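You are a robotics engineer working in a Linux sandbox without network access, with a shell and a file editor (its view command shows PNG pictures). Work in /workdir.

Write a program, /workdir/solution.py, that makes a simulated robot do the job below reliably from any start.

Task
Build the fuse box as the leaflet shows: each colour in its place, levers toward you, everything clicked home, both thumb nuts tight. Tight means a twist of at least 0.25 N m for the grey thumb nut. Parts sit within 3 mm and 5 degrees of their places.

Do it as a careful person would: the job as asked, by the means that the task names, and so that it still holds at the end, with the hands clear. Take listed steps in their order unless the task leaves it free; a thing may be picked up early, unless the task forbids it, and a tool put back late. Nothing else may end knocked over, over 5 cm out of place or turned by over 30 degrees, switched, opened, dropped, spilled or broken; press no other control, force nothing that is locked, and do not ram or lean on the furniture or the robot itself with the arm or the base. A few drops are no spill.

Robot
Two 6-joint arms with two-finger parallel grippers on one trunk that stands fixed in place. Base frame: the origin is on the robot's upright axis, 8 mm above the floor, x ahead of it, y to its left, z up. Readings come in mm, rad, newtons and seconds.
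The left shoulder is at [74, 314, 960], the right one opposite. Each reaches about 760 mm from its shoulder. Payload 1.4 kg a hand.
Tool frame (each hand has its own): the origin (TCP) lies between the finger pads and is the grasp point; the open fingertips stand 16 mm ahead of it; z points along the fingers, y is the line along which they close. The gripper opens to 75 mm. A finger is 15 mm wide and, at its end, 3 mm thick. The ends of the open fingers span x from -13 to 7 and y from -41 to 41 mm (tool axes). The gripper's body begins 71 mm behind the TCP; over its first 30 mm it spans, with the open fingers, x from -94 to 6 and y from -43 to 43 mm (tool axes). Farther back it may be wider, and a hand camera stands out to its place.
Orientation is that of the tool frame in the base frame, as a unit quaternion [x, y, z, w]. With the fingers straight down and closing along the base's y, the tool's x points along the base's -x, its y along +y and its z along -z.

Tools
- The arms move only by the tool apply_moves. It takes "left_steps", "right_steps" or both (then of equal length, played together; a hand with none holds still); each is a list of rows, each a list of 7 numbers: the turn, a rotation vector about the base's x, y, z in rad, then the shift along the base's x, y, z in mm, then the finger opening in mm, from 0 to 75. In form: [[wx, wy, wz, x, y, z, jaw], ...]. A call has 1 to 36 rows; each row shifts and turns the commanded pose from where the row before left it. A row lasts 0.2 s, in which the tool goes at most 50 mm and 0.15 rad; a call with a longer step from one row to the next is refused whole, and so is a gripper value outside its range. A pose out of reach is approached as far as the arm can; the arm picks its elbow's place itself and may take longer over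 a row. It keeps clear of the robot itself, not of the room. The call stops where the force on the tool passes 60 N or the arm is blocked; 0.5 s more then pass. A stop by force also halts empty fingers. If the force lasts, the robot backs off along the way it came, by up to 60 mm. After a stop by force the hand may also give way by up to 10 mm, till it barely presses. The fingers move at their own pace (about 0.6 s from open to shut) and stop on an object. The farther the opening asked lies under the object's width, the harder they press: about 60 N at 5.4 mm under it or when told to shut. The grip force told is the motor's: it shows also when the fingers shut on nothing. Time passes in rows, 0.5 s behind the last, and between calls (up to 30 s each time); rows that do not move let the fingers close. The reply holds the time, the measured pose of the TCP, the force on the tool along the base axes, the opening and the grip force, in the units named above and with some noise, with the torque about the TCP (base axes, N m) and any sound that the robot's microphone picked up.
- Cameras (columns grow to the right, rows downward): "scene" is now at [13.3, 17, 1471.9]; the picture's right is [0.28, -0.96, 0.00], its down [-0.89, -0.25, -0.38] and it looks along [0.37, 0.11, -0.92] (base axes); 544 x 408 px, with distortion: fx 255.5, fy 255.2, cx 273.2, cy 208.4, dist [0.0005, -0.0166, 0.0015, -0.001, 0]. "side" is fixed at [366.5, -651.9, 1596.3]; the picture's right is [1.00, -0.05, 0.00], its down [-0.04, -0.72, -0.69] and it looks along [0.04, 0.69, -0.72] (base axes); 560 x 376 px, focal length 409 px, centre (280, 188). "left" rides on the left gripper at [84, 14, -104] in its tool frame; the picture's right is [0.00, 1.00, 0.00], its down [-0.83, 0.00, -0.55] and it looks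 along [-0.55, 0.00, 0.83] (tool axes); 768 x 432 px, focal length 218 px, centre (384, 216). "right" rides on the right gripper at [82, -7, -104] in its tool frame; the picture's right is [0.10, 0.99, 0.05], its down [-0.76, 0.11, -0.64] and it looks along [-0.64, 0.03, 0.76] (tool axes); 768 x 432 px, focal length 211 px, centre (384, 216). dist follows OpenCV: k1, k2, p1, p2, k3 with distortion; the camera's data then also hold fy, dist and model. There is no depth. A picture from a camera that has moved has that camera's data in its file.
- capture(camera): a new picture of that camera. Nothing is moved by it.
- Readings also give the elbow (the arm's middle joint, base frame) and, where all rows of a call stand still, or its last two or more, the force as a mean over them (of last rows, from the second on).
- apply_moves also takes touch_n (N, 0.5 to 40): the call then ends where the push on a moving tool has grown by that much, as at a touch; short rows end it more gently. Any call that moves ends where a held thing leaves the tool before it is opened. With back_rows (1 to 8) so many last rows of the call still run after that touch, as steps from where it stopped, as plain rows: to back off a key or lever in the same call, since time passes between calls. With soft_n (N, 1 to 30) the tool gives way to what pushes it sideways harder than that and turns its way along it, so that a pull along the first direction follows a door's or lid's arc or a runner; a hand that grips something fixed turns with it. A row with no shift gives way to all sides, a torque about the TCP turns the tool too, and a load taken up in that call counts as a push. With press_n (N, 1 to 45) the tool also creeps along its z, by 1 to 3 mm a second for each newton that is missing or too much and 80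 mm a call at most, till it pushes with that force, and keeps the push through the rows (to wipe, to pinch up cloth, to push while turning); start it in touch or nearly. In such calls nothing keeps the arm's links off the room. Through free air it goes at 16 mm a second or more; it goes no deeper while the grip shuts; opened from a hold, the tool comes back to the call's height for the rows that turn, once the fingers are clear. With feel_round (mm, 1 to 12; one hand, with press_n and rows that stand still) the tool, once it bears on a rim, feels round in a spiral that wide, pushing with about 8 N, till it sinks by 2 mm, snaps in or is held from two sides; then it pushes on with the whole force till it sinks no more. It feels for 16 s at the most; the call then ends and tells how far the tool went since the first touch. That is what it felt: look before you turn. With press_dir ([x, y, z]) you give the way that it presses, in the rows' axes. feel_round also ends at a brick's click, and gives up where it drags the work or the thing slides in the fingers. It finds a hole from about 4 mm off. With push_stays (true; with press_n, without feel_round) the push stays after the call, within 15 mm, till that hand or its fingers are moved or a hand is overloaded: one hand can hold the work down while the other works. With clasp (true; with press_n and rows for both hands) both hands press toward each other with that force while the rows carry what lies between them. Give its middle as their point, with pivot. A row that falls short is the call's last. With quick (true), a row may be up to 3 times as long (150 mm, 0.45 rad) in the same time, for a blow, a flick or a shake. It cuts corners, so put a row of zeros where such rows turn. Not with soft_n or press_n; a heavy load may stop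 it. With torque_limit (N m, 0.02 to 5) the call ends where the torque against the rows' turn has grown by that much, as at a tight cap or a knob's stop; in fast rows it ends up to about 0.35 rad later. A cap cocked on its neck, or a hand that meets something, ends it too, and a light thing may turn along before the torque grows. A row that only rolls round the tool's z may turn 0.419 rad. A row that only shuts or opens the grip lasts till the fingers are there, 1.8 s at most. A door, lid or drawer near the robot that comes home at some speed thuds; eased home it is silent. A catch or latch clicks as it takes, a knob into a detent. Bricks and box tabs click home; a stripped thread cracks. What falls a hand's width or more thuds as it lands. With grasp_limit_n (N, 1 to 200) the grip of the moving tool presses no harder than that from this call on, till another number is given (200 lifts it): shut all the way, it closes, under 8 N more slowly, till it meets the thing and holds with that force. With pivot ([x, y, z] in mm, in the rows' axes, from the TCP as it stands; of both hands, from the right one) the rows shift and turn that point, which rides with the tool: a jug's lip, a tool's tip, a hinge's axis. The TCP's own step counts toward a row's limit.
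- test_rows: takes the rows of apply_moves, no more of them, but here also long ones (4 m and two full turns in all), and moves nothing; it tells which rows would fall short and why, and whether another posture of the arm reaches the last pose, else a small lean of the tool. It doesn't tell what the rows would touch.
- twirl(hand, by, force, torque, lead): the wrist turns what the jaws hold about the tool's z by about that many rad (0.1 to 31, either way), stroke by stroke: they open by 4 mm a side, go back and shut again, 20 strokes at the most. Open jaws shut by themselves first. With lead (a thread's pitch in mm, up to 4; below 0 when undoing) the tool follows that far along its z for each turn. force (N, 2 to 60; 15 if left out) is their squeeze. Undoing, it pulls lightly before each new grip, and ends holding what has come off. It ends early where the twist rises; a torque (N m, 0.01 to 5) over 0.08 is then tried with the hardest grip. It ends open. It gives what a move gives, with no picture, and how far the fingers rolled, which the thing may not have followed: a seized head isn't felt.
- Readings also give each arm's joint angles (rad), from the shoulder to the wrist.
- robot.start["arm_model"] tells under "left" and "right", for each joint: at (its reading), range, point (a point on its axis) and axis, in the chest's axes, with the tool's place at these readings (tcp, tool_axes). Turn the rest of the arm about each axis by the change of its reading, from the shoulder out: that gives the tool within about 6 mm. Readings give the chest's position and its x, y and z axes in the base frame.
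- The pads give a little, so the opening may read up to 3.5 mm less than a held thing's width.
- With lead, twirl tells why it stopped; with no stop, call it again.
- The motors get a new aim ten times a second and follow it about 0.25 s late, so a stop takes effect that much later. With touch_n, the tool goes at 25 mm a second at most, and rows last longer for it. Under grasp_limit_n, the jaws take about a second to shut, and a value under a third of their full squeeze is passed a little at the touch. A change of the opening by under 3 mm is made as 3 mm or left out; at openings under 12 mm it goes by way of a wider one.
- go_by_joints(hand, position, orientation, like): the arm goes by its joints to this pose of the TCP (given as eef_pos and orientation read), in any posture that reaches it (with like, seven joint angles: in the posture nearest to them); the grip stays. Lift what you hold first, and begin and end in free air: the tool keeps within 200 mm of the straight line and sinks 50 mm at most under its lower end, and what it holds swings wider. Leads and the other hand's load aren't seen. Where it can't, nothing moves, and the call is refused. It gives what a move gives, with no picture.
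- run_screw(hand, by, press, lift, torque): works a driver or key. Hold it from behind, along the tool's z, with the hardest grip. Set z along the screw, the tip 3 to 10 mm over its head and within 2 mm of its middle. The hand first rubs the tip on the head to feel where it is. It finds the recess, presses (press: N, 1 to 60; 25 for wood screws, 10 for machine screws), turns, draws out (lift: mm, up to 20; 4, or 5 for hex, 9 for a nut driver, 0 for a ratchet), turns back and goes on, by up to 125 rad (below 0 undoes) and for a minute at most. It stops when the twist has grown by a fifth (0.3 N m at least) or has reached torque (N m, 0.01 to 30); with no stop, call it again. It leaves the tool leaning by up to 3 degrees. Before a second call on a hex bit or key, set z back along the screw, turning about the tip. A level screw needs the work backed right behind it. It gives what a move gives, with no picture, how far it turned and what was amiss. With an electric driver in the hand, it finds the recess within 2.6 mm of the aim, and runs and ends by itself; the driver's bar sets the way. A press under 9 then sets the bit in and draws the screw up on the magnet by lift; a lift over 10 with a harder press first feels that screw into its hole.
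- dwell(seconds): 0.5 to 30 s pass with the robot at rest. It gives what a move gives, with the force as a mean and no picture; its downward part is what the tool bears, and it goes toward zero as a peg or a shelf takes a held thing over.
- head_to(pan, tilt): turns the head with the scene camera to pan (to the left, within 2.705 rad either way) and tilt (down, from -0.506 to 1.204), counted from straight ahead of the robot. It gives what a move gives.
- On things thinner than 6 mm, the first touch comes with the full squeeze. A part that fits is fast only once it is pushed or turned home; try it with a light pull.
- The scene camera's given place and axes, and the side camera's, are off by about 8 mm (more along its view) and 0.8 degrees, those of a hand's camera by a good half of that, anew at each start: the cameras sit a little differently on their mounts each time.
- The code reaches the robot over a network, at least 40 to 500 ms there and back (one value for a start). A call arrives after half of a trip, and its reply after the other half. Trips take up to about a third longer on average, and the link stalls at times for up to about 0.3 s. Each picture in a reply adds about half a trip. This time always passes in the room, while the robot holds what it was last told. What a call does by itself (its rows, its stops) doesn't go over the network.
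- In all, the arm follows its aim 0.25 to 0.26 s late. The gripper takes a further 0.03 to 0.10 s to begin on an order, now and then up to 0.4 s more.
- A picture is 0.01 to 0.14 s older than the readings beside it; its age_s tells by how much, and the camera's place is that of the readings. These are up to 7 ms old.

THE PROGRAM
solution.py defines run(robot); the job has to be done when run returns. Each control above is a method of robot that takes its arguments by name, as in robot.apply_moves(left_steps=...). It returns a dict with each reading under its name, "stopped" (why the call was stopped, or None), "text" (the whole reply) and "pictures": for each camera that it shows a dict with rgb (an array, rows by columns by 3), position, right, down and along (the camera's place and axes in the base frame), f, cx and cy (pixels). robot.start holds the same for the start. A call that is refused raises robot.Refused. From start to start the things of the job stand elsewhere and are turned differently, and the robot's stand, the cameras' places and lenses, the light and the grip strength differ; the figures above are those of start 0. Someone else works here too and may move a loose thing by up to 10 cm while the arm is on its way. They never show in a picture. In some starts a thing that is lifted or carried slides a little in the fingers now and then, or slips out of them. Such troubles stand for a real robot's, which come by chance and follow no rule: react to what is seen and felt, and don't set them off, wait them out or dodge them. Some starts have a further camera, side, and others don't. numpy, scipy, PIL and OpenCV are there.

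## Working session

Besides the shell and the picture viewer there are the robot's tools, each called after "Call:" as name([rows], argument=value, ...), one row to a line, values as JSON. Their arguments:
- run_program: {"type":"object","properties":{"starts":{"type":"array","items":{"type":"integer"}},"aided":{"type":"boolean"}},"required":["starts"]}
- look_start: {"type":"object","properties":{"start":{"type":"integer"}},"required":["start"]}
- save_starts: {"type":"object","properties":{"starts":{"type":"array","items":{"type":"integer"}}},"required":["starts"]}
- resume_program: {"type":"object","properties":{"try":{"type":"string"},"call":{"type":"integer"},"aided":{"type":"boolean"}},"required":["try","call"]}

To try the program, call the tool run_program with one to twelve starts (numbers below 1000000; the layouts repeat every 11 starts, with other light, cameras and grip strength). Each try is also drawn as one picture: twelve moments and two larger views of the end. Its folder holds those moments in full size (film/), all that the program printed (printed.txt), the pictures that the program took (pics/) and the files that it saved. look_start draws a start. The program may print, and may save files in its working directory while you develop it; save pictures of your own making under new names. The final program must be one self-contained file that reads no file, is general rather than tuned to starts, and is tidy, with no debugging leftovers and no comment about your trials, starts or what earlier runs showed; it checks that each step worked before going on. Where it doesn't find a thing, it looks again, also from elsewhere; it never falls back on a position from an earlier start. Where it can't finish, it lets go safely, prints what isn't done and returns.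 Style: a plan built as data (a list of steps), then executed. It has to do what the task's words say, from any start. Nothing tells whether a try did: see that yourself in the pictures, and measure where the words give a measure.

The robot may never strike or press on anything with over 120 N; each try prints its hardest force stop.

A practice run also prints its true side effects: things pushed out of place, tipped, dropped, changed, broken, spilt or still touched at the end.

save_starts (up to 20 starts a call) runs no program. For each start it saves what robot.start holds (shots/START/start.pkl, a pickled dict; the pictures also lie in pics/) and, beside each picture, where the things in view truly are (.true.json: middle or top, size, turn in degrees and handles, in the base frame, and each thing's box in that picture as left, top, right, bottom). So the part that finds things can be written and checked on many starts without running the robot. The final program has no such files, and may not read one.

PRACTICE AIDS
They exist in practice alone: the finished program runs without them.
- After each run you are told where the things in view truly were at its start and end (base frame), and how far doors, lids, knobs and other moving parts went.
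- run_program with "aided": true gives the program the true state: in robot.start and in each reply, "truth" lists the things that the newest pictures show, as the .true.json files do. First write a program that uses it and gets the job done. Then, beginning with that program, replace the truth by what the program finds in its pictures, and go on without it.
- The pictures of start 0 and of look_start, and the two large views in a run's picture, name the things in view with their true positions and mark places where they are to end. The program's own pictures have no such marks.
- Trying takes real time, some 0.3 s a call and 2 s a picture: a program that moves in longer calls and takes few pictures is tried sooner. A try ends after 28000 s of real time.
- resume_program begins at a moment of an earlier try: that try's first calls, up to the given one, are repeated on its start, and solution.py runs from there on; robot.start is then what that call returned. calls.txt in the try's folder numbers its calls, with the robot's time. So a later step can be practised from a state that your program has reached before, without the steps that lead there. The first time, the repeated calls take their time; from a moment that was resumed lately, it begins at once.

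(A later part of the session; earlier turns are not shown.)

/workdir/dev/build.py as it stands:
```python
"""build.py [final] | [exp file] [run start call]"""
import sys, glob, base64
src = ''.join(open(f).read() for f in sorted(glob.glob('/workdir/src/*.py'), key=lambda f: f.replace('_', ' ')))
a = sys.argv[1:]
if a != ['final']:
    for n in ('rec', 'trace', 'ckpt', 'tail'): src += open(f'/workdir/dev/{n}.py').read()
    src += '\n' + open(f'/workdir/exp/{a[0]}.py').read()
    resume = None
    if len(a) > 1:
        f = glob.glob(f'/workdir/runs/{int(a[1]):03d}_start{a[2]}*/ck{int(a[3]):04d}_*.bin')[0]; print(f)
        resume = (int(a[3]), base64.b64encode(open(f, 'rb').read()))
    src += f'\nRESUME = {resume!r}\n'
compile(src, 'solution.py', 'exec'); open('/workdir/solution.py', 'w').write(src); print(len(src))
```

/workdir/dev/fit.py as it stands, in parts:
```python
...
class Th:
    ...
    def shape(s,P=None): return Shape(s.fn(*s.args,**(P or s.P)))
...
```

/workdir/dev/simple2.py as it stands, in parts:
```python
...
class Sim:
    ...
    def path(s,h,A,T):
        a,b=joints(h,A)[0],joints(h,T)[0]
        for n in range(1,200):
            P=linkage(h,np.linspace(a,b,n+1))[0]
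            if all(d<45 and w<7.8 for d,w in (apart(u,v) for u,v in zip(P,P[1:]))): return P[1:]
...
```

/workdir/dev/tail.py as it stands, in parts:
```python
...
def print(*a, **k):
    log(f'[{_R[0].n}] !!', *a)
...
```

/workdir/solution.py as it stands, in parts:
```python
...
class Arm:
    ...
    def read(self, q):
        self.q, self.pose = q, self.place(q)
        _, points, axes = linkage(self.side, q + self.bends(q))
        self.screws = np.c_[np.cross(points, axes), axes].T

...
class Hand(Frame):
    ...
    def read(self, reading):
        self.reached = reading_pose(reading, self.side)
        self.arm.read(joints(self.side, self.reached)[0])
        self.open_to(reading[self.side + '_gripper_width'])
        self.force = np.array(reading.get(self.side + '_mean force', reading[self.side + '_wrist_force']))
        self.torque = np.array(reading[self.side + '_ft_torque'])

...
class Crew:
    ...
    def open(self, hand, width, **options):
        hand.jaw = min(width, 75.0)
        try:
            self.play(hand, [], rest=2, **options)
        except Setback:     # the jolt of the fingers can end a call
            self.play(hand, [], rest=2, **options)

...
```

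```bash
cd /workdir && cat dev/tail.py | cut -c1-170; grep -n -i -E "#.*(trial|run [0-9]|start [0-9]|earlier|debug|todo|hack)|open\(['\"]|truth|pickle|_fmt" solution.py | head; python3 - <<'EOF'
import ast,re,collections,builtins
s=open('/workdir/solution.py').read(); t=ast.parse(s)
words=collections.Counter(re.findall(r'[A-Za-z_]\w*',s))
names=set()
for n in ast.walk(t):
    if isinstance(n,(ast.FunctionDef,ast.ClassDef)): names.add(n.name)
    if isinstance(n,ast.Name) and isinstance(n.ctx,ast.Store): names.add(n.id)
    if isinstance(n,ast.Attribute) and isinstance(n.ctx,ast.Store): names.add(n.attr)
    if isinstance(n,ast.arg): names.add(n.arg)
    if isinstance(n,ast.alias): names.add(n.asname or n.name)
    if isinstance(n,ast.ExceptHandler) and n.name: names.add(n.name)
print('unused',[n for n in names if words[n]<2])
print('undefined',{n.id for n in ast.walk(t) if isinstance(n,ast.Name)}-names-set(dir(builtins)))
for f in ast.walk(t):
    if isinstance(f,ast.FunctionDef):
        st={n.id for n in ast.walk(f) if isinstance(n,ast.Name) and isinstance(n.ctx,ast.Store)}|{a.arg for a in f.args.args}; ld={n.id for n in ast.walk(f) if isinstance(n,ast.Name) and isinstance(n.ctx,ast.Load)}
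        if st-ld-{'_','self'}: print(f.name,st-ld-{'_','self'})
print(max(map(len,s.split('\n'))),len(s.split('\n')))
EOF
rm -rf runs/00* runs/01* 2>/dev/null; df -h /workdir | tail -1
```

```text
def _hooks():
    look = Crew.look
    def look2(self, hand, *a, **k):
        v = look(self, hand, *a, **k); W = self.world
        self.robot.note(cam=v.pose, gain=hand.gain, palette=hand.palette, scale=W.scale, leaflet=W.leaflet_rel,
                        things=[(t.kind, t.pose, t.shown, t.support, getattr(t.parent, 'side', None)) for t in W.known()],
                        hands={h.side: (h.pose, h.width) for h in self.hands})
        return v
    Crew.look = look2
    spot = Crew.spot
    def spot2(self, search, parts):
        import fcntl, os
        with suppress(OSError), open(f'/tmp/spot{os.getpid() % 2}.lock', 'w') as lock:
            if len(search.views) > 8: fcntl.flock(lock, fcntl.LOCK_EX)
            return spot(self, search, parts)
        return spot(self, search, parts)
    Crew.spot = spot2
    def wrap(name):
        f = getattr(Fitter, name)
        def g(self, *a, **k):
            open(f'ck{self.robot.n - 1:04d}_{name}.bin', 'wb').write(dump_state(self))
            return f(self, *a, **k)
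        setattr(Fitter, name, g)
    for n in CHECKPOINTS:
        if hasattr(Fitter, n): wrap(n)
CHECKPOINTS = ('pick', 'lay', 'hand_over', 'fit', 'tighten', 'push_home', 'drag')
_hooks()
_run = run
import builtins
_R = [None]
def print(*a, **k):
    log(f'[{_R[0].n}] !!', *a)
def say(*a):
    log('##', *a); builtins.print(*a)
def run(robot):
    R = Rec(robot); t = _time.process_time(); _TR[0] = open('trace.txt', 'w'); _R[0] = R
    try:
        if RESUME:
            R.n = RESUME[0] + 1; F = load_state(base64.b64decode(RESUME[1]), R)
        else:
            F = Fitter(R); F.find_kit(); F.survey(); open(f'ck{R.n - 1:04d}_survey.bin', 'wb').write(dump_state(F))
            log('missing', [p.kind for p in F.world.parts if p.rel is None], f'scale {F.world.scale:.3f}')
        experiment(F)
    except BaseException:
        say(traceback.format_exc()[-700:])
    say(f'calls {R.n} cpu {_time.process_time() - t:.0f}'); R.flush()
def layout(F):
    T=[t for e in F.robot.log for t in e['r'].get('truth',[]) if 'cover' in t['name']]
    C={0:(619,-78),1:(624,-45),3:(555,-375),6:(665,-181),8:(601,-93)}
    return min(C,key=lambda k:np.linalg.norm(np.array(T[0]['centre'][:2])-C[k]))
unused []
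undefined set()
in_the_open {'headroom'}
find {'rests'}
139 3002
/dev/vda        252G   19G   64G  23% /
```

```bash
cd /workdir && python3 dev/build.py final && cp -r src bak/src_17 && cp solution.py bak/solution_final1.py && md5sum solution.py
```

```text
158818
406b60c43d3b9b20e35350a86933d523  solution.py
```

Call:
run_program(starts=[200,201,202,203,204,205,206])

```text
start 200: the program ran to its end; ended at 2323 s after 1356 calls; force stops 0; side effects: none; picture: runs/034_start200/film.png
truly, at the start (base frame, mm): cable grommet middle [475.0, -156.0, 755.0], turned -104.0 degrees; cable grommet middle [452.0, -276.0, 755.0], turned -90.0 degrees; brown comb busbar middle [594.0, 171.0, 761.0], turned -77.0 degrees; blue comb busbar middle [533.0, 405.0, 749.0], turned 107.0 degrees; fuse box cover middle [613.0, -104.0, 776.0], turned 99.0 degrees; green earth bar middle [428.0, -102.0, 754.0], turned 94.0 degrees; residual current switch middle [506.0, 566.0, 764.0], turned 114.0 degrees; twenty amp breaker middle [455.0, 365.0, 782.0], turned -41.0 degrees; sixteen amp breaker middle [426.0, 493.0, 782.0], turned 113.0 degrees; ten amp breaker middle [472.0, 324.0, 781.0], turned -38.0 degrees; sixteen amp breaker middle [324.0, 453.0, 782.0], turned 103.0 degrees; twenty amp breaker middle [314.0, 485.0, 782.0], turned -72.0 degrees; ten amp breaker middle [363.0, 296.0, 781.0], turned -59.0 degrees; sixteen amp breaker middle [448.0, 423.0, 782.0], turned 117.0 degrees; two amp breaker middle [362.0, 364.0, 781.0], turned 92.0 degrees; night rate contactor middle [335.0, 405.0, 780.0], turned 102.0 degrees
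truly, at the end (base frame, mm): cable grommet middle [538.0, 211.0, 763.0], turned -78.0 degrees; cable grommet middle [558.0, 124.0, 763.0], turned -76.0 degrees; brown comb busbar middle [430.0, 140.0, 802.0], turned 103.0 degrees; blue comb busbar middle [508.0, 159.0, 802.0], turned -77.0 degrees; fuse box cover middle [469.0, 151.0, 802.0], turned -77.0 degrees; green earth bar middle [408.0, 135.0, 774.0], turned 103.0 degrees; residual current switch middle [450.0, 227.0, 793.0], turned -76.0 degrees; twenty amp breaker middle [456.0, 201.0, 792.0], turned -76.0 degrees; sixteen amp breaker middle [468.0, 149.0, 792.0], turned -77.0 degrees; ten amp breaker middle [477.0, 115.0, 791.0], turned -76.0 degrees; sixteen amp breaker middle [481.0, 97.0, 792.0], turned -77.0 degrees; twenty amp breaker middle [473.0, 132.0, 792.0], turned -76.0 degrees; ten amp breaker middle [464.0, 166.0, 791.0], turned -77.0 degrees; sixteen amp breaker middle [460.0, 184.0, 792.0], turned -77.0 degrees; two amp breaker middle [485.0, 80.0, 791.0], turned -76.0 degrees; night rate contactor middle [489.0, 63.0, 790.0], turned -77.0 degrees
grommet: fitted
grommet: fitted
earth bar: the earth bar is not where it was
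earth bar: fitted
switch: fitted
red: fitted
blue: fitted
yellow: fitted
blue: fitted
red: fitted
yellow: fitted
blue: fitted
green: fitted
orange: fitted
brown busbar: fitted
blue busbar: fitted
cover: fitted
strip: fitted
nut: the nut has slid in the fingers
nut: tightened to 0.47 N m
nut: fitted
nut: tightened to 0.60 N m
nut: fitted
The fuse box is built.

start 201: the program ran to its end; ended at 2928 s after 1731 calls; force stops 0; side effects: none; picture: runs/034_start201/film.png
truly, at the start (base frame, mm): cable grommet middle [361.0, -408.0, 751.0], turned -108.0 degrees; cable grommet middle [482.0, -541.0, 743.0], turned 160.0 degrees; brown comb busbar middle [634.0, -120.0, 757.0], turned -100.0 degrees; blue comb busbar middle [657.0, -143.0, 746.0], turned 80.0 degrees; fuse box cover middle [555.0, -375.0, 771.0], turned 79.0 degrees; green earth bar middle [374.0, -330.0, 749.0], turned 168.0 degrees; residual current switch middle [740.0, 267.0, 760.0], turned 111.0 degrees; twenty amp breaker middle [592.0, 111.0, 777.0], turned -88.0 degrees; sixteen amp breaker middle [502.0, 209.0, 777.0], turned 97.0 degrees; ten amp breaker middle [510.0, 291.0, 776.0], turned -107.0 degrees; sixteen amp breaker middle [499.0, 175.0, 777.0], turned -86.0 degrees; twenty amp breaker middle [598.0, 161.0, 777.0], turned 68.0 degrees; ten amp breaker middle [503.0, 136.0, 776.0], turned -80.0 degrees; sixteen amp breaker middle [482.0, 60.0, 777.0], turned -112.0 degrees; two amp breaker middle [609.0, 55.0, 776.0], turned -69.0 degrees; night rate contactor middle [616.0, 221.0, 775.0], turned 98.0 degrees
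truly, at the end (base frame, mm): cable grommet middle [596.0, -59.0, 759.0], turned -97.0 degrees; brown comb busbar middle [475.0, -86.0, 796.0], turned -97.0 degrees; blue comb busbar middle [550.0, -97.0, 796.0], turned 83.0 degrees; fuse box cover middle [513.0, -89.0, 796.0], turned -98.0 degrees; green earth bar middle [454.0, -83.0, 769.0], turned 82.0 degrees; residual current switch middle [523.0, -15.0, 787.0], turned -98.0 degrees; twenty amp breaker middle [510.0, -108.0, 787.0], turned -98.0 degrees; sixteen amp breaker middle [506.0, -141.0, 786.0], turned -98.0 degrees; ten amp breaker middle [515.0, -74.0, 786.0], turned -98.0 degrees; sixteen amp breaker middle [513.0, -91.0, 786.0], turned -98.0 degrees; twenty amp breaker middle [519.0, -41.0, 787.0], turned -98.0 degrees; ten amp breaker middle [508.0, -124.0, 786.0], turned -98.0 degrees; sixteen amp breaker middle [517.0, -57.0, 786.0], turned -98.0 degrees; two amp breaker middle [504.0, -158.0, 785.0], turned -98.0 degrees; night rate contactor middle [502.0, -175.0, 785.0], turned -98.0 degrees; circuit name strip middle [469.0, -83.0, 814.0], turned -98.0 degrees
grommet: fitted
grommet: fitted
earth bar: fitted
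switch: the switch has slid in the fingers
switch: fitted
red: fitted
blue: fitted
yellow: fitted
blue: fitted
red: fitted
yellow: fitted
blue: fitted
green: fitted
orange: fitted
brown busbar: fitted
blue busbar: the blue busbar is not home
blue busbar: fitted
cover: the cover is not where it was
cover: the cover has slid in the fingers
cover: fitted
strip: fitted
nut: tightened to 0.48 N m
nut: fitted
nut: tightened to 0.55 N m
nut: fitted
The fuse box is built.

start 202: the program ran to its end; ended at 3346 s after 1922 calls; force stops 1, the hardest at 60 N; side effects: none; picture: runs/034_start202/film.png
truly, at the start (base frame, mm): cable grommet middle [471.0, -320.0, 762.0], turned 45.0 degrees; cable grommet middle [336.0, -155.0, 753.0], turned -12.0 degrees; brown comb busbar middle [644.0, 41.0, 767.0], turned -82.0 degrees; blue comb busbar middle [693.0, 48.0, 767.0], turned -82.0 degrees; fuse box cover middle [655.0, -222.0, 782.0], turned 104.0 degrees; green earth bar middle [483.0, -197.0, 761.0], turned 83.0 degrees; residual current switch middle [647.0, 361.0, 770.0], turned 117.0 degrees; twenty amp breaker middle [536.0, 300.0, 788.0], turned 72.0 degrees; sixteen amp breaker middle [436.0, 228.0, 788.0], turned -65.0 degrees; ten amp breaker middle [538.0, 208.0, 787.0], turned -85.0 degrees; sixteen amp breaker middle [439.0, 174.0, 788.0], turned 111.0 degrees; twenty amp breaker middle [397.0, 378.0, 788.0], turned -17.0 degrees; ten amp breaker middle [412.0, 291.0, 787.0], turned 138.0 degrees; sixteen amp breaker middle [556.0, 242.0, 788.0], turned 88.0 degrees; two amp breaker middle [508.0, 347.0, 787.0], turned -92.0 degrees; night rate contactor middle [534.0, 417.0, 762.0], turned 150.0 degrees
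truly, at the end (base frame, mm): cable grommet middle [615.0, -19.0, 769.0], turned 95.0 degrees; cable grommet middle [607.0, 66.0, 769.0], turned 95.0 degrees; brown comb busbar middle [494.0, 12.0, 807.0], turned -85.0 degrees; blue comb busbar middle [571.0, 19.0, 807.0], turned -85.0 degrees; fuse box cover middle [533.0, 17.0, 807.0], turned -85.0 degrees; green earth bar middle [473.0, 10.0, 780.0], turned 96.0 degrees; residual current switch middle [525.0, 92.0, 798.0], turned -85.0 degrees; twenty amp breaker middle [534.0, -1.0, 798.0], turned -84.0 degrees; sixteen amp breaker middle [529.0, 50.0, 797.0], turned -84.0 degrees; ten amp breaker middle [531.0, 33.0, 797.0], turned -84.0 degrees; sixteen amp breaker middle [532.0, 16.0, 797.0], turned -85.0 degrees; twenty amp breaker middle [528.0, 67.0, 798.0], turned -85.0 degrees; ten amp breaker middle [536.0, -18.0, 797.0], turned -84.0 degrees; sixteen amp breaker middle [537.0, -35.0, 797.0], turned -84.0 degrees; two amp breaker middle [539.0, -52.0, 796.0], turned -84.0 degrees; night rate contactor middle [540.0, -70.0, 796.0], turned -84.0 degrees
grommet: fitted
grommet: fitted
earth bar: fitted
switch: the fingers do not get round the switch
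switch: fitted
red: fitted
blue: fitted
yellow: fitted
blue: fitted
red: fitted
yellow: fitted
blue: fitted
green: fitted
orange: fitted
brown busbar: the brown busbar is not as it seemed
brown busbar: fitted
blue busbar: the blue busbar is not as it seemed
blue busbar: the blue busbar has slid in the fingers
blue busbar: the blue busbar has slid in the fingers
blue busbar: the blue busbar is not where it was
blue busbar: fitted
cover: the cover has slid in the fingers
cover: the cover has slid in the fingers
cover: stopped in row 2 (left hand): the force on the tool passed its limit at 60 N (the readings are from after the stop)
cover: fitted
strip: fitted
nut: tightened to 0.45 N m
nut: fitted
nut: tightened to 0.59 N m
nut: fitted
The fuse box is built.

start 203: the program ran to its end; ended at 4213 s after 2411 calls; force stops 0; side effects: none; picture: runs/034_start203/film.png
truly, at the start (base frame, mm): cable grommet middle [357.0, -424.0, 753.0], turned -65.0 degrees; cable grommet middle [393.0, -522.0, 751.0], turned -64.0 degrees; brown comb busbar middle [631.0, -94.0, 748.0], turned 80.0 degrees; blue comb busbar middle [693.0, -147.0, 739.0], turned -98.0 degrees; fuse box cover middle [534.0, -397.0, 773.0], turned 79.0 degrees; green earth bar middle [364.0, -316.0, 752.0], turned -68.0 degrees; residual current switch middle [650.0, 247.0, 761.0], turned 60.0 degrees; twenty amp breaker middle [454.0, 107.0, 779.0], turned -103.0 degrees; sixteen amp breaker middle [570.0, 175.0, 778.0], turned 95.0 degrees; ten amp breaker middle [485.0, 248.0, 778.0], turned 93.0 degrees; sixteen amp breaker middle [461.0, 146.0, 778.0], turned -116.0 degrees; twenty amp breaker middle [542.0, 21.0, 779.0], turned 71.0 degrees; ten amp breaker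 middle [470.0, 192.0, 778.0], turned -100.0 degrees; sixteen amp breaker middle [442.0, 37.0, 778.0], turned -115.0 degrees; two amp breaker middle [557.0, 128.0, 777.0], turned -101.0 degrees; night rate contactor middle [548.0, 78.0, 777.0], turned 72.0 degrees
truly, at the end (base frame, mm): cable grommet middle [522.0, -78.0, 761.0], turned -116.0 degrees; cable grommet middle [487.0, -154.0, 761.0], turned -116.0 degrees; brown comb busbar middle [401.0, -67.0, 797.0], turned -116.0 degrees; blue comb busbar middle [469.0, -99.0, 797.0], turned 64.0 degrees; fuse box cover middle [435.0, -84.0, 797.0], turned -115.0 degrees; green earth bar middle [383.0, -58.0, 771.0], turned 64.0 degrees; residual current switch middle [468.0, -15.0, 789.0], turned -116.0 degrees; twenty amp breaker middle [457.0, -38.0, 788.0], turned -116.0 degrees; sixteen amp breaker middle [414.0, -128.0, 788.0], turned -116.0 degrees; ten amp breaker middle [421.0, -113.0, 787.0], turned -116.0 degrees; sixteen amp breaker middle [435.0, -83.0, 788.0], turned -116.0 degrees; twenty amp breaker middle [428.0, -98.0, 788.0], turned -116.0 degrees; ten amp breaker middle [442.0, -68.0, 787.0], turned -115.0 degrees; sixteen amp breaker middle [450.0, -53.0, 788.0], turned -116.0 degrees; two amp breaker middle [406.0, -143.0, 787.0], turned -116.0 degrees; night rate contactor middle [399.0, -158.0, 786.0], turned -116.0 degrees
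grommet: fitted
grommet: the fingers shut to 15.7 mm, not 10.8 mm
grommet: the grommet is not where it was
grommet: the grommet has slid in the fingers
grommet: the grommet does not go into its place
grommet: the grommet has slid in the fingers
grommet: the grommet does not go into its place
grommet: the grommet has slid in the fingers
grommet: fitted
earth bar: fitted
switch: fitted
red: fitted
blue: fitted
yellow: fitted
blue: fitted
red: fitted
yellow: fitted
blue: fitted
green: fitted
orange: fitted
brown busbar: fitted
blue busbar: fitted
cover: fitted
strip: fitted
nut: tightened to 0.48 N m
nut: fitted
nut: the nut is not home
nut: the nut is not where it was
nut: the nut is not where it was
nut: the nut is not where it was
nut: the nut is not where it was
nut: the nut is not where it was
nut: the nut is not where it was
nut: the nut is not where it was
nut: the nut is not where it was
nut: the nut is not where it was
nut: the nut is not where it was
nut: the nut is not where it was
nut: tightened to 0.47 N m
nut: fitted
The fuse box is built.

start 204: the program ran to its end; ended at 2356 s after 1415 calls; force stops 0; side effects: none; picture: runs/034_start204/film.png
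truly, at the start (base frame, mm): cable grommet middle [470.0, -217.0, 750.0], turned 25.0 degrees; cable grommet middle [501.0, -328.0, 750.0], turned -145.0 degrees; brown comb busbar middle [641.0, 88.0, 754.0], turned 93.0 degrees; blue comb busbar middle [682.0, 110.0, 756.0], turned -79.0 degrees; fuse box cover middle [665.0, -181.0, 771.0], turned 99.0 degrees; green earth bar middle [465.0, -131.0, 749.0], turned -58.0 degrees; residual current switch middle [601.0, 426.0, 759.0], turned -17.0 degrees; twenty amp breaker middle [366.0, 446.0, 778.0], turned 104.0 degrees; sixteen amp breaker middle [418.0, 238.0, 777.0], turned -115.0 degrees; ten amp breaker middle [522.0, 362.0, 777.0], turned 82.0 degrees; sixteen amp breaker middle [515.0, 255.0, 777.0], turned 110.0 degrees; twenty amp breaker middle [464.0, 405.0, 778.0], turned -82.0 degrees; ten amp breaker middle [512.0, 315.0, 777.0], turned 101.0 degrees; sixteen amp breaker middle [412.0, 290.0, 777.0], turned -87.0 degrees; two amp breaker middle [387.0, 333.0, 776.0], turned 120.0 degrees; night rate contactor middle [345.0, 373.0, 750.0], turned -173.0 degrees
truly, at the end (base frame, mm): cable grommet middle [570.0, 131.0, 758.0], turned 100.0 degrees; cable grommet middle [585.0, 42.0, 758.0], turned -80.0 degrees; brown comb busbar middle [456.0, 65.0, 798.0], turned -80.0 degrees; blue comb busbar middle [537.0, 79.0, 798.0], turned -80.0 degrees; fuse box cover middle [498.0, 72.0, 797.0], turned -80.0 degrees; green earth bar middle [435.0, 61.0, 769.0], turned 101.0 degrees; residual current switch middle [482.0, 151.0, 788.0], turned -79.0 degrees; twenty amp breaker middle [487.0, 125.0, 788.0], turned -80.0 degrees; sixteen amp breaker middle [496.0, 72.0, 787.0], turned -80.0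 degrees; ten amp breaker middle [493.0, 89.0, 787.0], turned -80.0 degrees; sixteen amp breaker middle [506.0, 19.0, 787.0], turned -80.0 degrees; twenty amp breaker middle [500.0, 54.0, 788.0], turned -79.0 degrees; ten amp breaker middle [503.0, 37.0, 787.0], turned -79.0 degrees; sixteen amp breaker middle [490.0, 107.0, 787.0], turned -79.0 degrees; two amp breaker middle [509.0, 1.0, 786.0], turned -80.0 degrees; night rate contactor middle [513.0, -16.0, 786.0], turned -80.0 degrees
grommet: fitted
grommet: fitted
earth bar: fitted
switch: fitted
red: fitted
blue: fitted
yellow: fitted
blue: fitted
red: fitted
yellow: fitted
blue: fitted
green: fitted
orange: fitted
brown busbar: fitted
blue busbar: fitted
cover: fitted
strip: fitted
nut: tightened to 0.51 N m
nut: fitted
nut: tightened to 0.45 N m
nut: fitted
The fuse box is built.

start 205: the program ran to its end; ended at 2668 s after 1336 calls; force stops 0; side effects: none; picture: runs/034_start205/film.png
truly, at the start (base frame, mm): cable grommet middle [393.0, -257.0, 753.0], turned -164.0 degrees; cable grommet middle [483.0, -413.0, 745.0], turned 161.0 degrees; brown comb busbar middle [599.0, 19.0, 758.0], turned -88.0 degrees; blue comb busbar middle [700.0, -107.0, 739.0], turned 93.0 degrees; fuse box cover middle [582.0, -243.0, 773.0], turned 95.0 degrees; green earth bar middle [384.0, -212.0, 750.0], turned 44.0 degrees; residual current switch middle [609.0, 402.0, 761.0], turned 106.0 degrees; twenty amp breaker middle [406.0, 241.0, 779.0], turned 79.0 degrees; sixteen amp breaker middle [399.0, 332.0, 778.0], turned 107.0 degrees; ten amp breaker middle [416.0, 380.0, 778.0], turned 107.0 degrees; sixteen amp breaker middle [533.0, 232.0, 778.0], turned -88.0 degrees;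 twenty amp breaker middle [408.0, 278.0, 779.0], turned -88.0 degrees; ten amp breaker middle [412.0, 168.0, 778.0], turned -93.0 degrees; sixteen amp breaker middle [534.0, 266.0, 778.0], turned 90.0 degrees; two amp breaker middle [509.0, 190.0, 777.0], turned -71.0 degrees; night rate contactor middle [527.0, 329.0, 777.0], turned -72.0 degrees
truly, at the end (base frame, mm): cable grommet middle [549.0, 57.0, 760.0], turned -90.0 degrees; cable grommet middle [550.0, -27.0, 760.0], turned 91.0 degrees; brown comb busbar middle [436.0, 14.0, 797.0], turned -89.0 degrees; blue comb busbar middle [511.0, 15.0, 797.0], turned 91.0 degrees; fuse box cover middle [473.0, 14.0, 797.0], turned -89.0 degrees; green earth bar middle [414.0, 13.0, 771.0], turned 91.0 degrees; residual current switch middle [472.0, 89.0, 789.0], turned -89.0 degrees; twenty amp breaker middle [473.0, -3.0, 788.0], turned -89.0 degrees; sixteen amp breaker middle [474.0, -36.0, 788.0], turned -88.0 degrees; ten amp breaker middle [473.0, -20.0, 787.0], turned -88.0 degrees; sixteen amp breaker middle [472.0, 47.0, 788.0], turned -88.0 degrees; twenty amp breaker middle [472.0, 64.0, 788.0], turned -89.0 degrees; ten amp breaker middle [473.0, 31.0, 787.0], turned -89.0 degrees; sixteen amp breaker middle [473.0, 14.0, 788.0], turned -89.0 degrees; two amp breaker middle [474.0, -53.0, 787.0], turned -88.0 degrees; night rate contactor middle [474.0, -70.0, 786.0], turned -88.0 degrees
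grommet: fitted
grommet: fitted
earth bar: fitted
switch: fitted
red: stopped in row 5 (left hand): the held thing left the tool
red: the red has slipped out
red: stopped in row 3 (left hand): the held thing left the tool
red: the red has slipped out
red: fitted
blue: fitted
yellow: fitted
blue: fitted
red: fitted
yellow: fitted
blue: fitted
green: fitted
orange: fitted
brown busbar: fitted
blue busbar: the blue busbar is not where it was
blue busbar: fitted
cover: fitted
strip: fitted
nut: the nut is not where it was
nut: tightened to 0.45 N m
nut: fitted
nut: the nut is not where it was
nut: tightened to 0.47 N m
nut: fitted
The fuse box is built.

start 206: the program ran to its end; ended at 2164 s after 1179 calls; force stops 0; side effects: none; picture: runs/034_start206/film.png
truly, at the start (base frame, mm): cable grommet middle [409.0, -84.0, 762.0], turned -88.0 degrees; cable grommet middle [382.0, -140.0, 759.0], turned 175.0 degrees; brown comb busbar middle [595.0, 280.0, 763.0], turned -97.0 degrees; blue comb busbar middle [644.0, 245.0, 768.0], turned -84.0 degrees; fuse box cover middle [601.0, -93.0, 783.0], turned -86.0 degrees; green earth bar middle [397.0, 6.0, 759.0], turned -89.0 degrees; residual current switch middle [462.0, 648.0, 771.0], turned 119.0 degrees; twenty amp breaker middle [514.0, 451.0, 789.0], turned -73.0 degrees; sixteen amp breaker middle [388.0, 408.0, 789.0], turned -92.0 degrees; ten amp breaker middle [360.0, 593.0, 788.0], turned -102.0 degrees; sixteen amp breaker middle [385.0, 495.0, 789.0], turned -100.0 degrees; twenty amp breaker middle [486.0, 503.0, 789.0], turned -84.0 degrees; ten amp breaker middle [376.0, 447.0, 788.0], turned 96.0 degrees; sixteen amp breaker middle [365.0, 544.0, 789.0], turned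 -80.0 degrees; two amp breaker middle [518.0, 398.0, 788.0], turned 109.0 degrees; night rate contactor middle [499.0, 556.0, 787.0], turned -89.0 degrees
truly, at the end (base frame, mm): cable grommet middle [541.0, 287.0, 770.0], turned -83.0 degrees; cable grommet middle [553.0, 200.0, 770.0], turned 97.0 degrees; brown comb busbar middle [427.0, 230.0, 809.0], turned -83.0 degrees; blue comb busbar middle [506.0, 239.0, 809.0], turned 97.0 degrees; fuse box cover middle [467.0, 235.0, 808.0], turned -83.0 degrees; green earth bar middle [405.0, 226.0, 781.0], turned 97.0 degrees; residual current switch middle [456.0, 313.0, 799.0], turned -83.0 degrees; twenty amp breaker middle [468.0, 216.0, 799.0], turned -83.0 degrees; sixteen amp breaker middle [462.0, 269.0, 799.0], turned -83.0 degrees; ten amp breaker middle [471.0, 199.0, 798.0], turned -83.0 degrees; sixteen amp breaker middle [473.0, 181.0, 799.0], turned -83.0 degrees; twenty amp breaker middle [460.0, 287.0, 799.0], turned -83.0 degrees; ten amp breaker middle [464.0, 251.0, 798.0], turned -83.0 degrees; sixteen amp breaker middle [466.0, 234.0, 799.0], turned -83.0 degrees; two amp breaker middle [475.0, 164.0, 798.0], turned -83.0 degrees; night rate contactor middle [477.0, 146.0, 797.0], turned -83.0 degrees
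grommet: fitted
grommet: fitted
earth bar: fitted
switch: fitted
red: fitted
blue: fitted
yellow: fitted
blue: fitted
red: fitted
yellow: fitted
blue: fitted
green: fitted
orange: fitted
brown busbar: fitted
blue busbar: fitted
cover: fitted
strip: fitted
nut: tightened to 0.46 N m
nut: fitted
nut: tightened to 0.43 N m
nut: fitted
The fuse box is built.
```

```bash
cd /workdir && ls runs/034_start203 runs/034_start203/film && ls runs/034_start203/pics | wc -l && ls runs/034_start203/pics | tail -4 && head -5 runs/034_start203/calls.txt | cut -c1-200; for s in 200 201 202 203 204 205 206; do echo $s $(grep -o -E "snap|click|pop|thud|crack" runs/034_start$s/calls.txt | sort | uniq -c); done
```

```text
runs/034_start203:
calls.txt
film
film.png
pics
printed.txt
solution.py

runs/034_start203/film:
00_0s.png
01_79s.png
02_212s.png
03_358s.png
04_684s.png
05_1037s.png
06_1427s.png
07_1964s.png
08_2706s.png
09_3163s.png
10_3693s.png
11_4213s.png
1434
997_right.json
997_right.png
999_right.json
999_right.png
1 2.3 s apply_moves
2 4.5 s apply_moves
3 4.6 s capture
4 10.5 s apply_moves
5 11.9 s apply_moves
200
201
202
203
204
205
206
```

View /workdir/runs/034_start203/film.png

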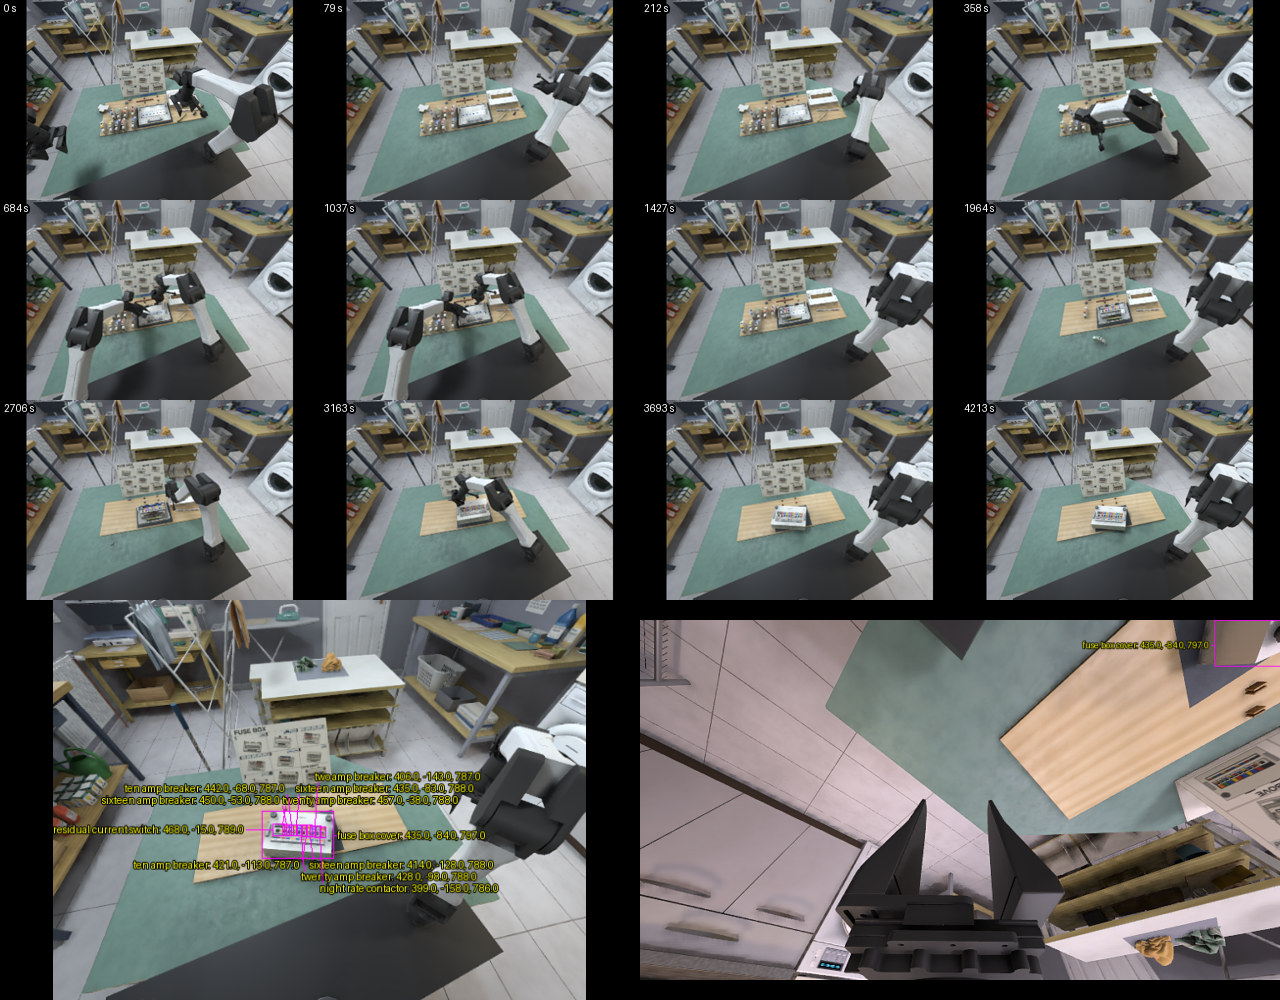

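```bash
cd /workdir && cat > dev/ends.py <<'EOF'
import sys,glob,os,cv2,numpy as np
run=sys.argv[1]; rows=[]
for st in sys.argv[2:]:
    d=f'/workdir/runs/{run}_start{st}'
    P=sorted(glob.glob(d+'/pics/*_left.png')+glob.glob(d+'/pics/*_right.png'),key=lambda f:int(os.path.basename(f).split('_')[0]))
    a=np.ascontiguousarray(cv2.imread(P[-1])[0:300,154:614][::-1,::-1])
    f=cv2.imread(sorted(glob.glob(d+'/film/*.png'))[-1])
    h=cv2.cvtColor(f,cv2.COLOR_BGR2HSV); b=(h[...,1]>90)&(h[...,2]>110)
    m=np.min([cv2.GaussianBlur((b&k).astype(np.float32),(0,0),9) for k in ((h[...,0]>100)&(h[...,0]<120),(h[...,0]<6)|(h[...,0]>170),(h[...,0]>18)&(h[...,0]<32))],0)
    m[:f.shape[0]//3]=0
    y,x=np.unravel_index(m.argmax(),m.shape); c=cv2.resize(cv2.getRectSubPix(f,(100,88),(float(x),float(y))),(340,300),interpolation=cv2.INTER_CUBIC)
    cv2.putText(c,st,(3,16),0,.6,(0,0,255),2); rows.append(np.hstack([c,a]))
if len(rows)%2: rows.append(rows[0]*0)
cv2.imwrite('/workdir/v/ends.png',np.vstack([np.hstack(rows[i:i+2]) for i in range(0,len(rows),2)]))
EOF
python3 dev/ends.py 034 200 201 202 203 204 205 206
```

```text
(no output)
```

View /workdir/v/ends.png

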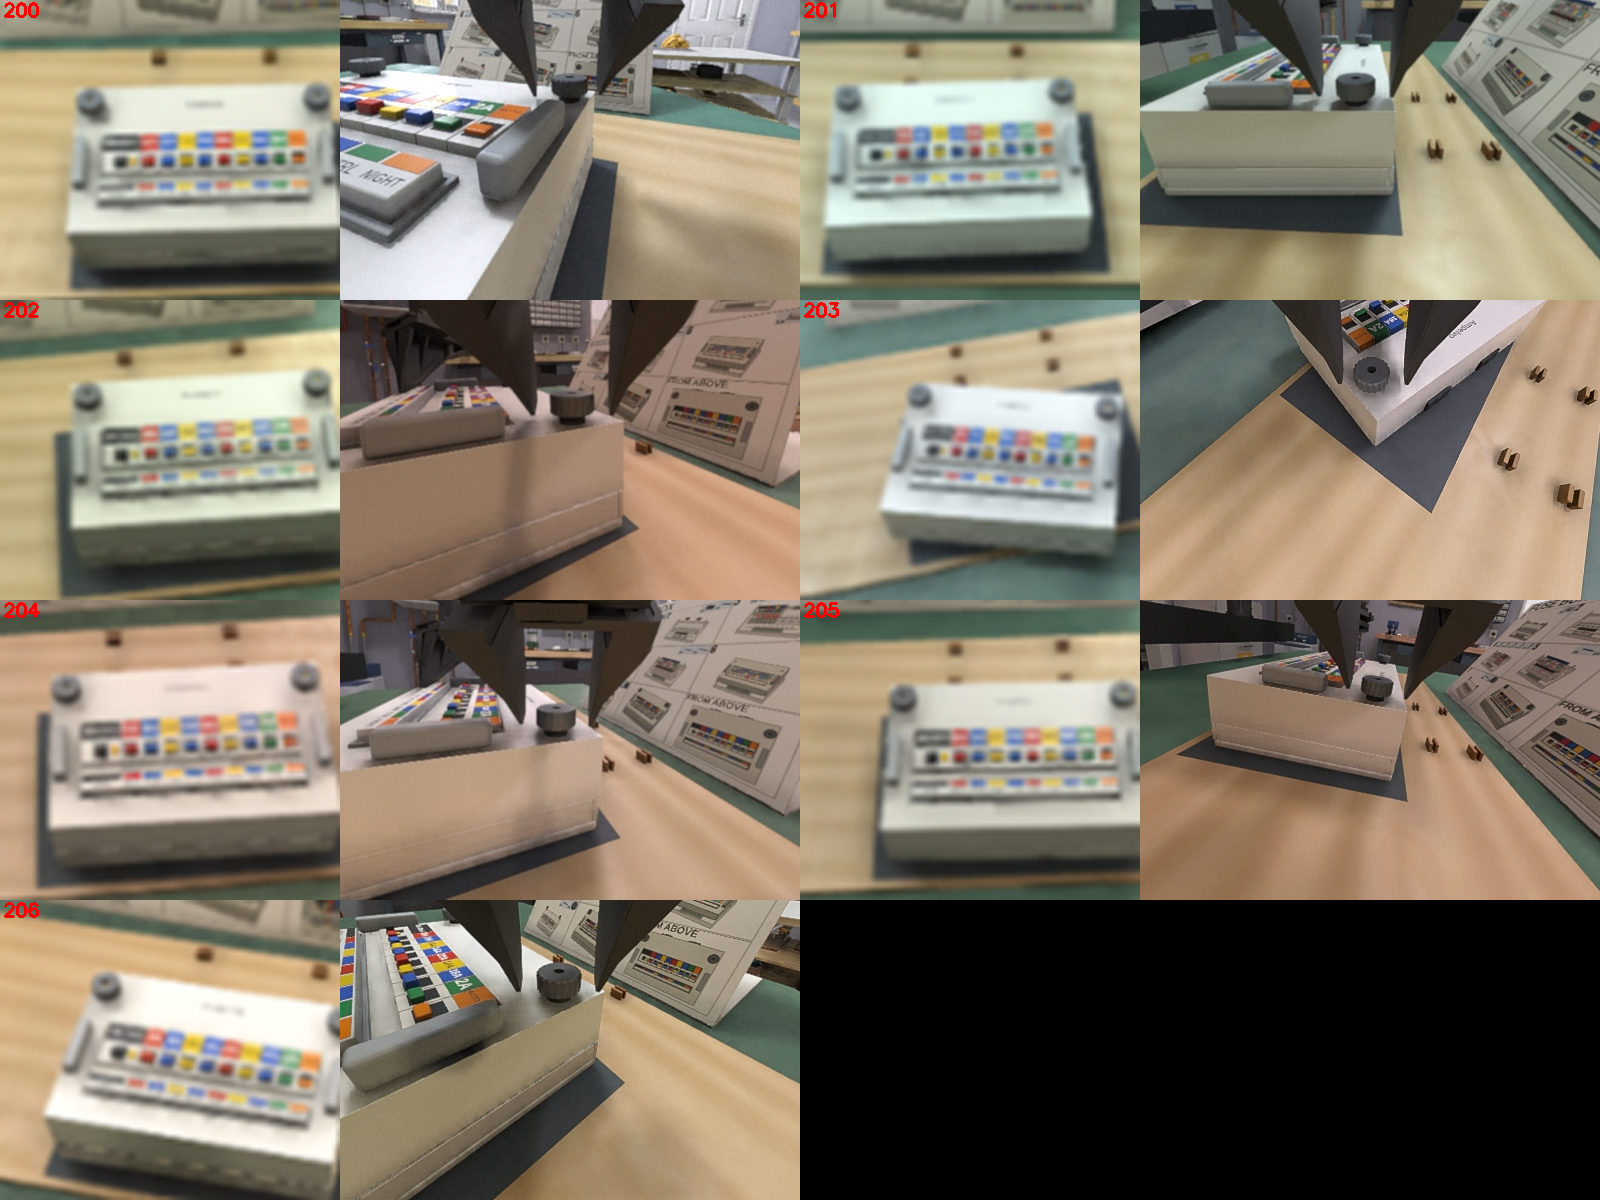

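```bash
cd /workdir && cat > dev/pp.py <<'EOF'
import sys,glob,os,cv2,numpy as np
run,st,a,b,k=sys.argv[1:6]; a,b,k=int(a),int(b),int(k); d=f'/workdir/runs/{run}_start{st}'
num=lambda f:int(os.path.basename(f).split('_')[0])
P=[f for f in sorted(glob.glob(d+'/pics/*_left.png')+glob.glob(d+'/pics/*_right.png'),key=num) if a<=num(f)<=b]
P=[P[i] for i in sorted(set(np.linspace(0,len(P)-1,k).round().astype(int)))]; I=[]
for f in P:
    im=cv2.resize(np.ascontiguousarray(cv2.imread(f)[0:300,154:614][::-1,::-1]),(307,200),interpolation=cv2.INTER_AREA); cv2.putText(im,os.path.basename(f)[:-4],(3,14),0,.5,(0,0,255),1); I.append(im)
while len(I)%5: I.append(I[0]*0)
cv2.imwrite('/workdir/v/'+(sys.argv[6] if len(sys.argv)>6 else 'p')+'.png',np.vstack([np.hstack(I[i:i+5]) for i in range(0,len(I),5)]))
EOF
awk '$2>2706 && !a++ || $2>3163 && !b++ || $2>3693 && !c++' runs/034_start203/calls.txt; python3 dev/pp.py 034 203 1720 2260 30
```

```text
1705 2706.2 s apply_moves
1963 3163.1 s capture
2203 3697.8 s apply_moves
```

View /workdir/v/p.png

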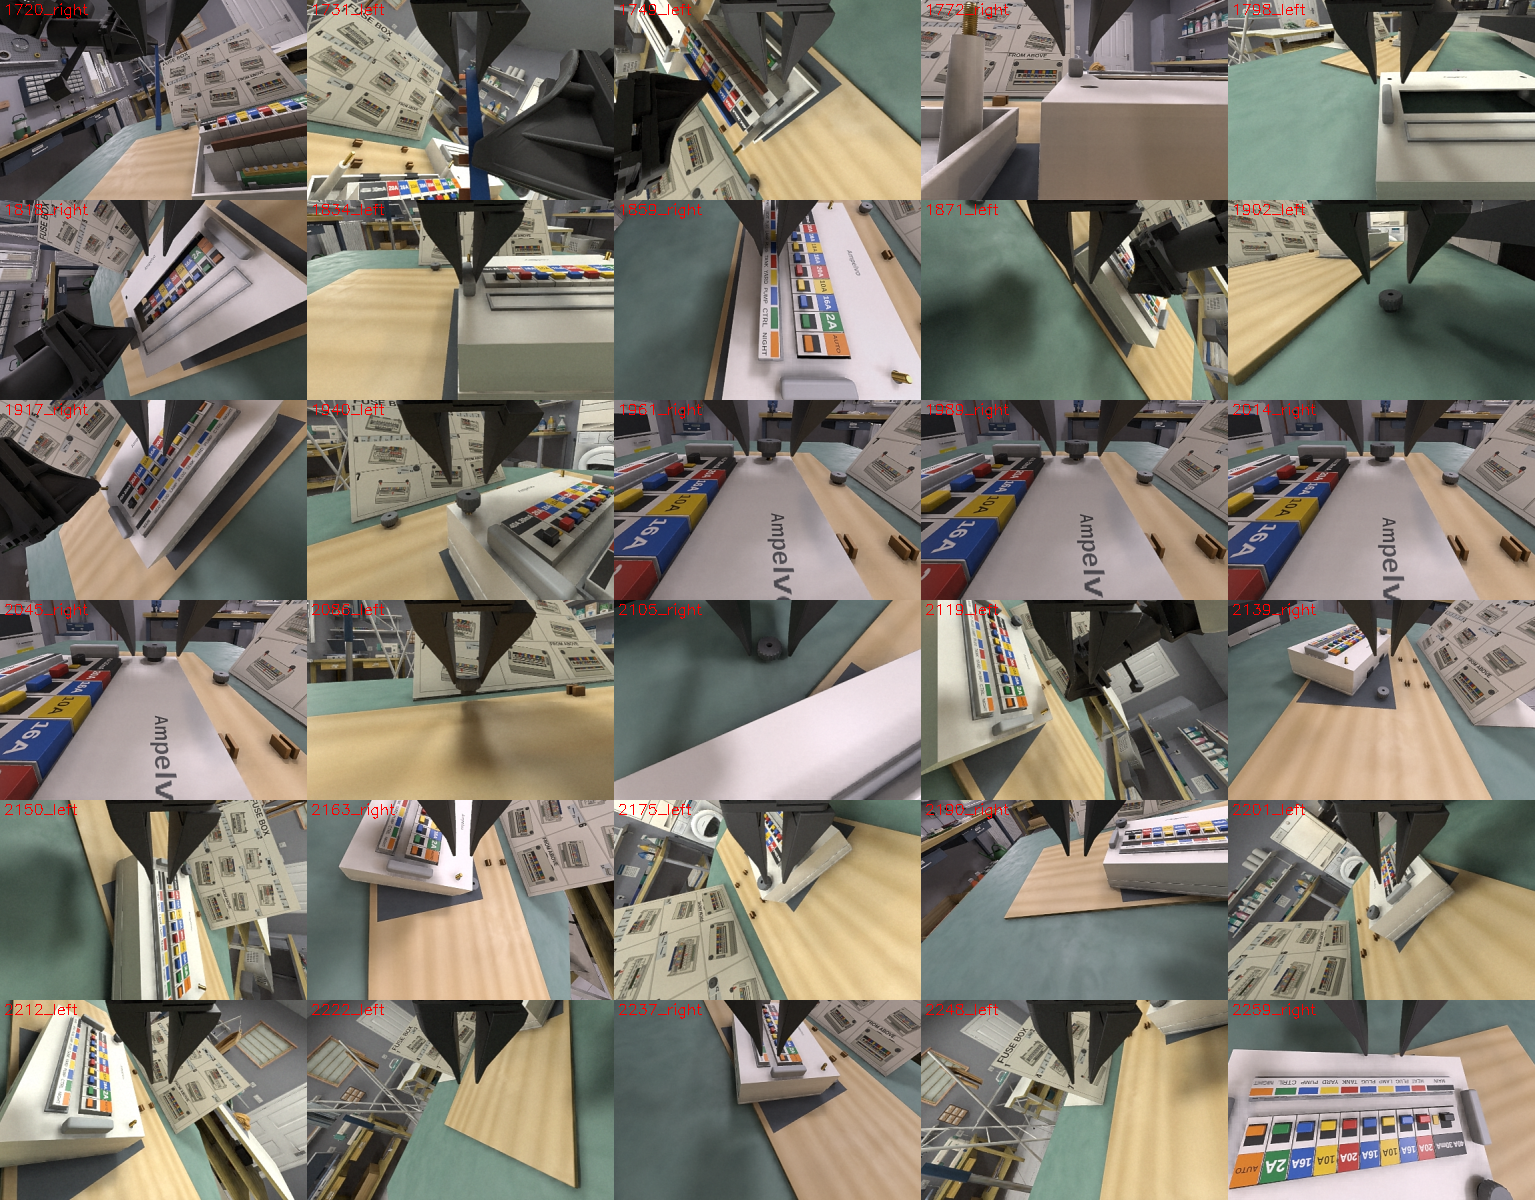

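```bash
cd /workdir && python3 - <<'EOF'
import cv2,glob,numpy as np,os
I=[]
for f in sorted(glob.glob('runs/034_start203/film/*.png'))[2:]:
    im=cv2.imread(f); im=cv2.resize(im[185:285,190:330],(307,219),interpolation=cv2.INTER_CUBIC); cv2.putText(im,os.path.basename(f)[:-4],(3,14),0,.5,(0,0,255),1); I.append(im)
os.system('python3 dev/pp.py 034 203 1800 1860 15')
cv2.imwrite('v/p.png',np.vstack([np.hstack(I[:5]),np.hstack(I[5:]),cv2.imread('v/p.png')]))
EOF
```

```text
(no output)
```

View /workdir/v/p.png

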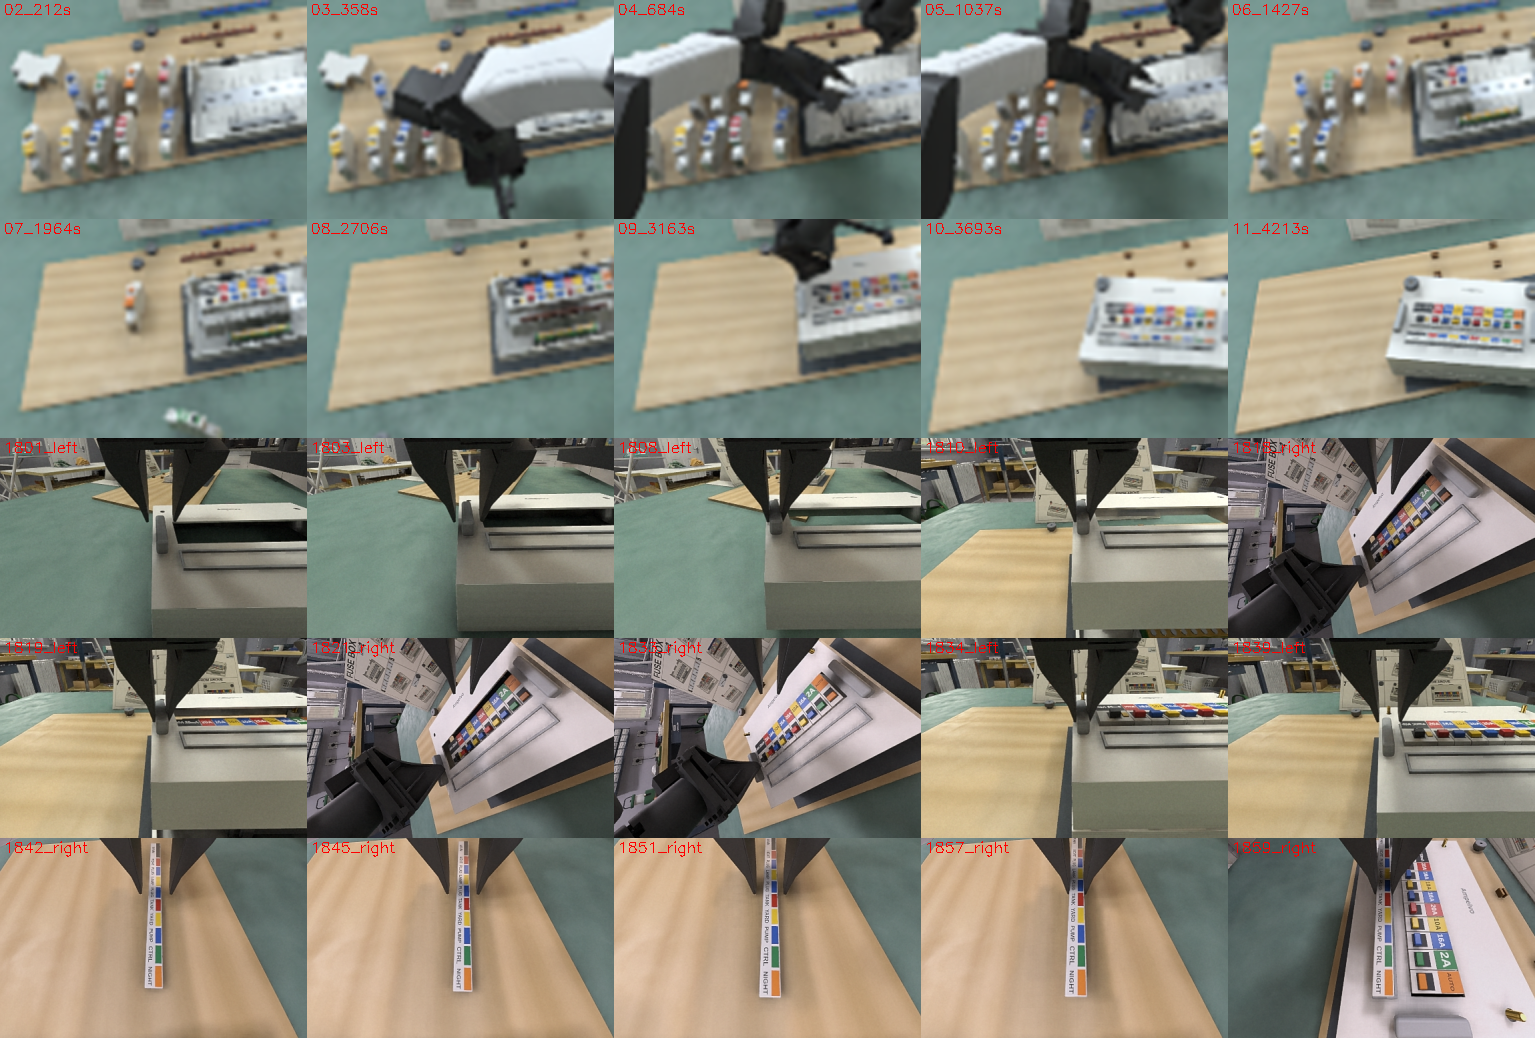

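```bash
cd /workdir && python3 dev/pp.py 034 203 2045 2146 30
```

```text
(no output)
```

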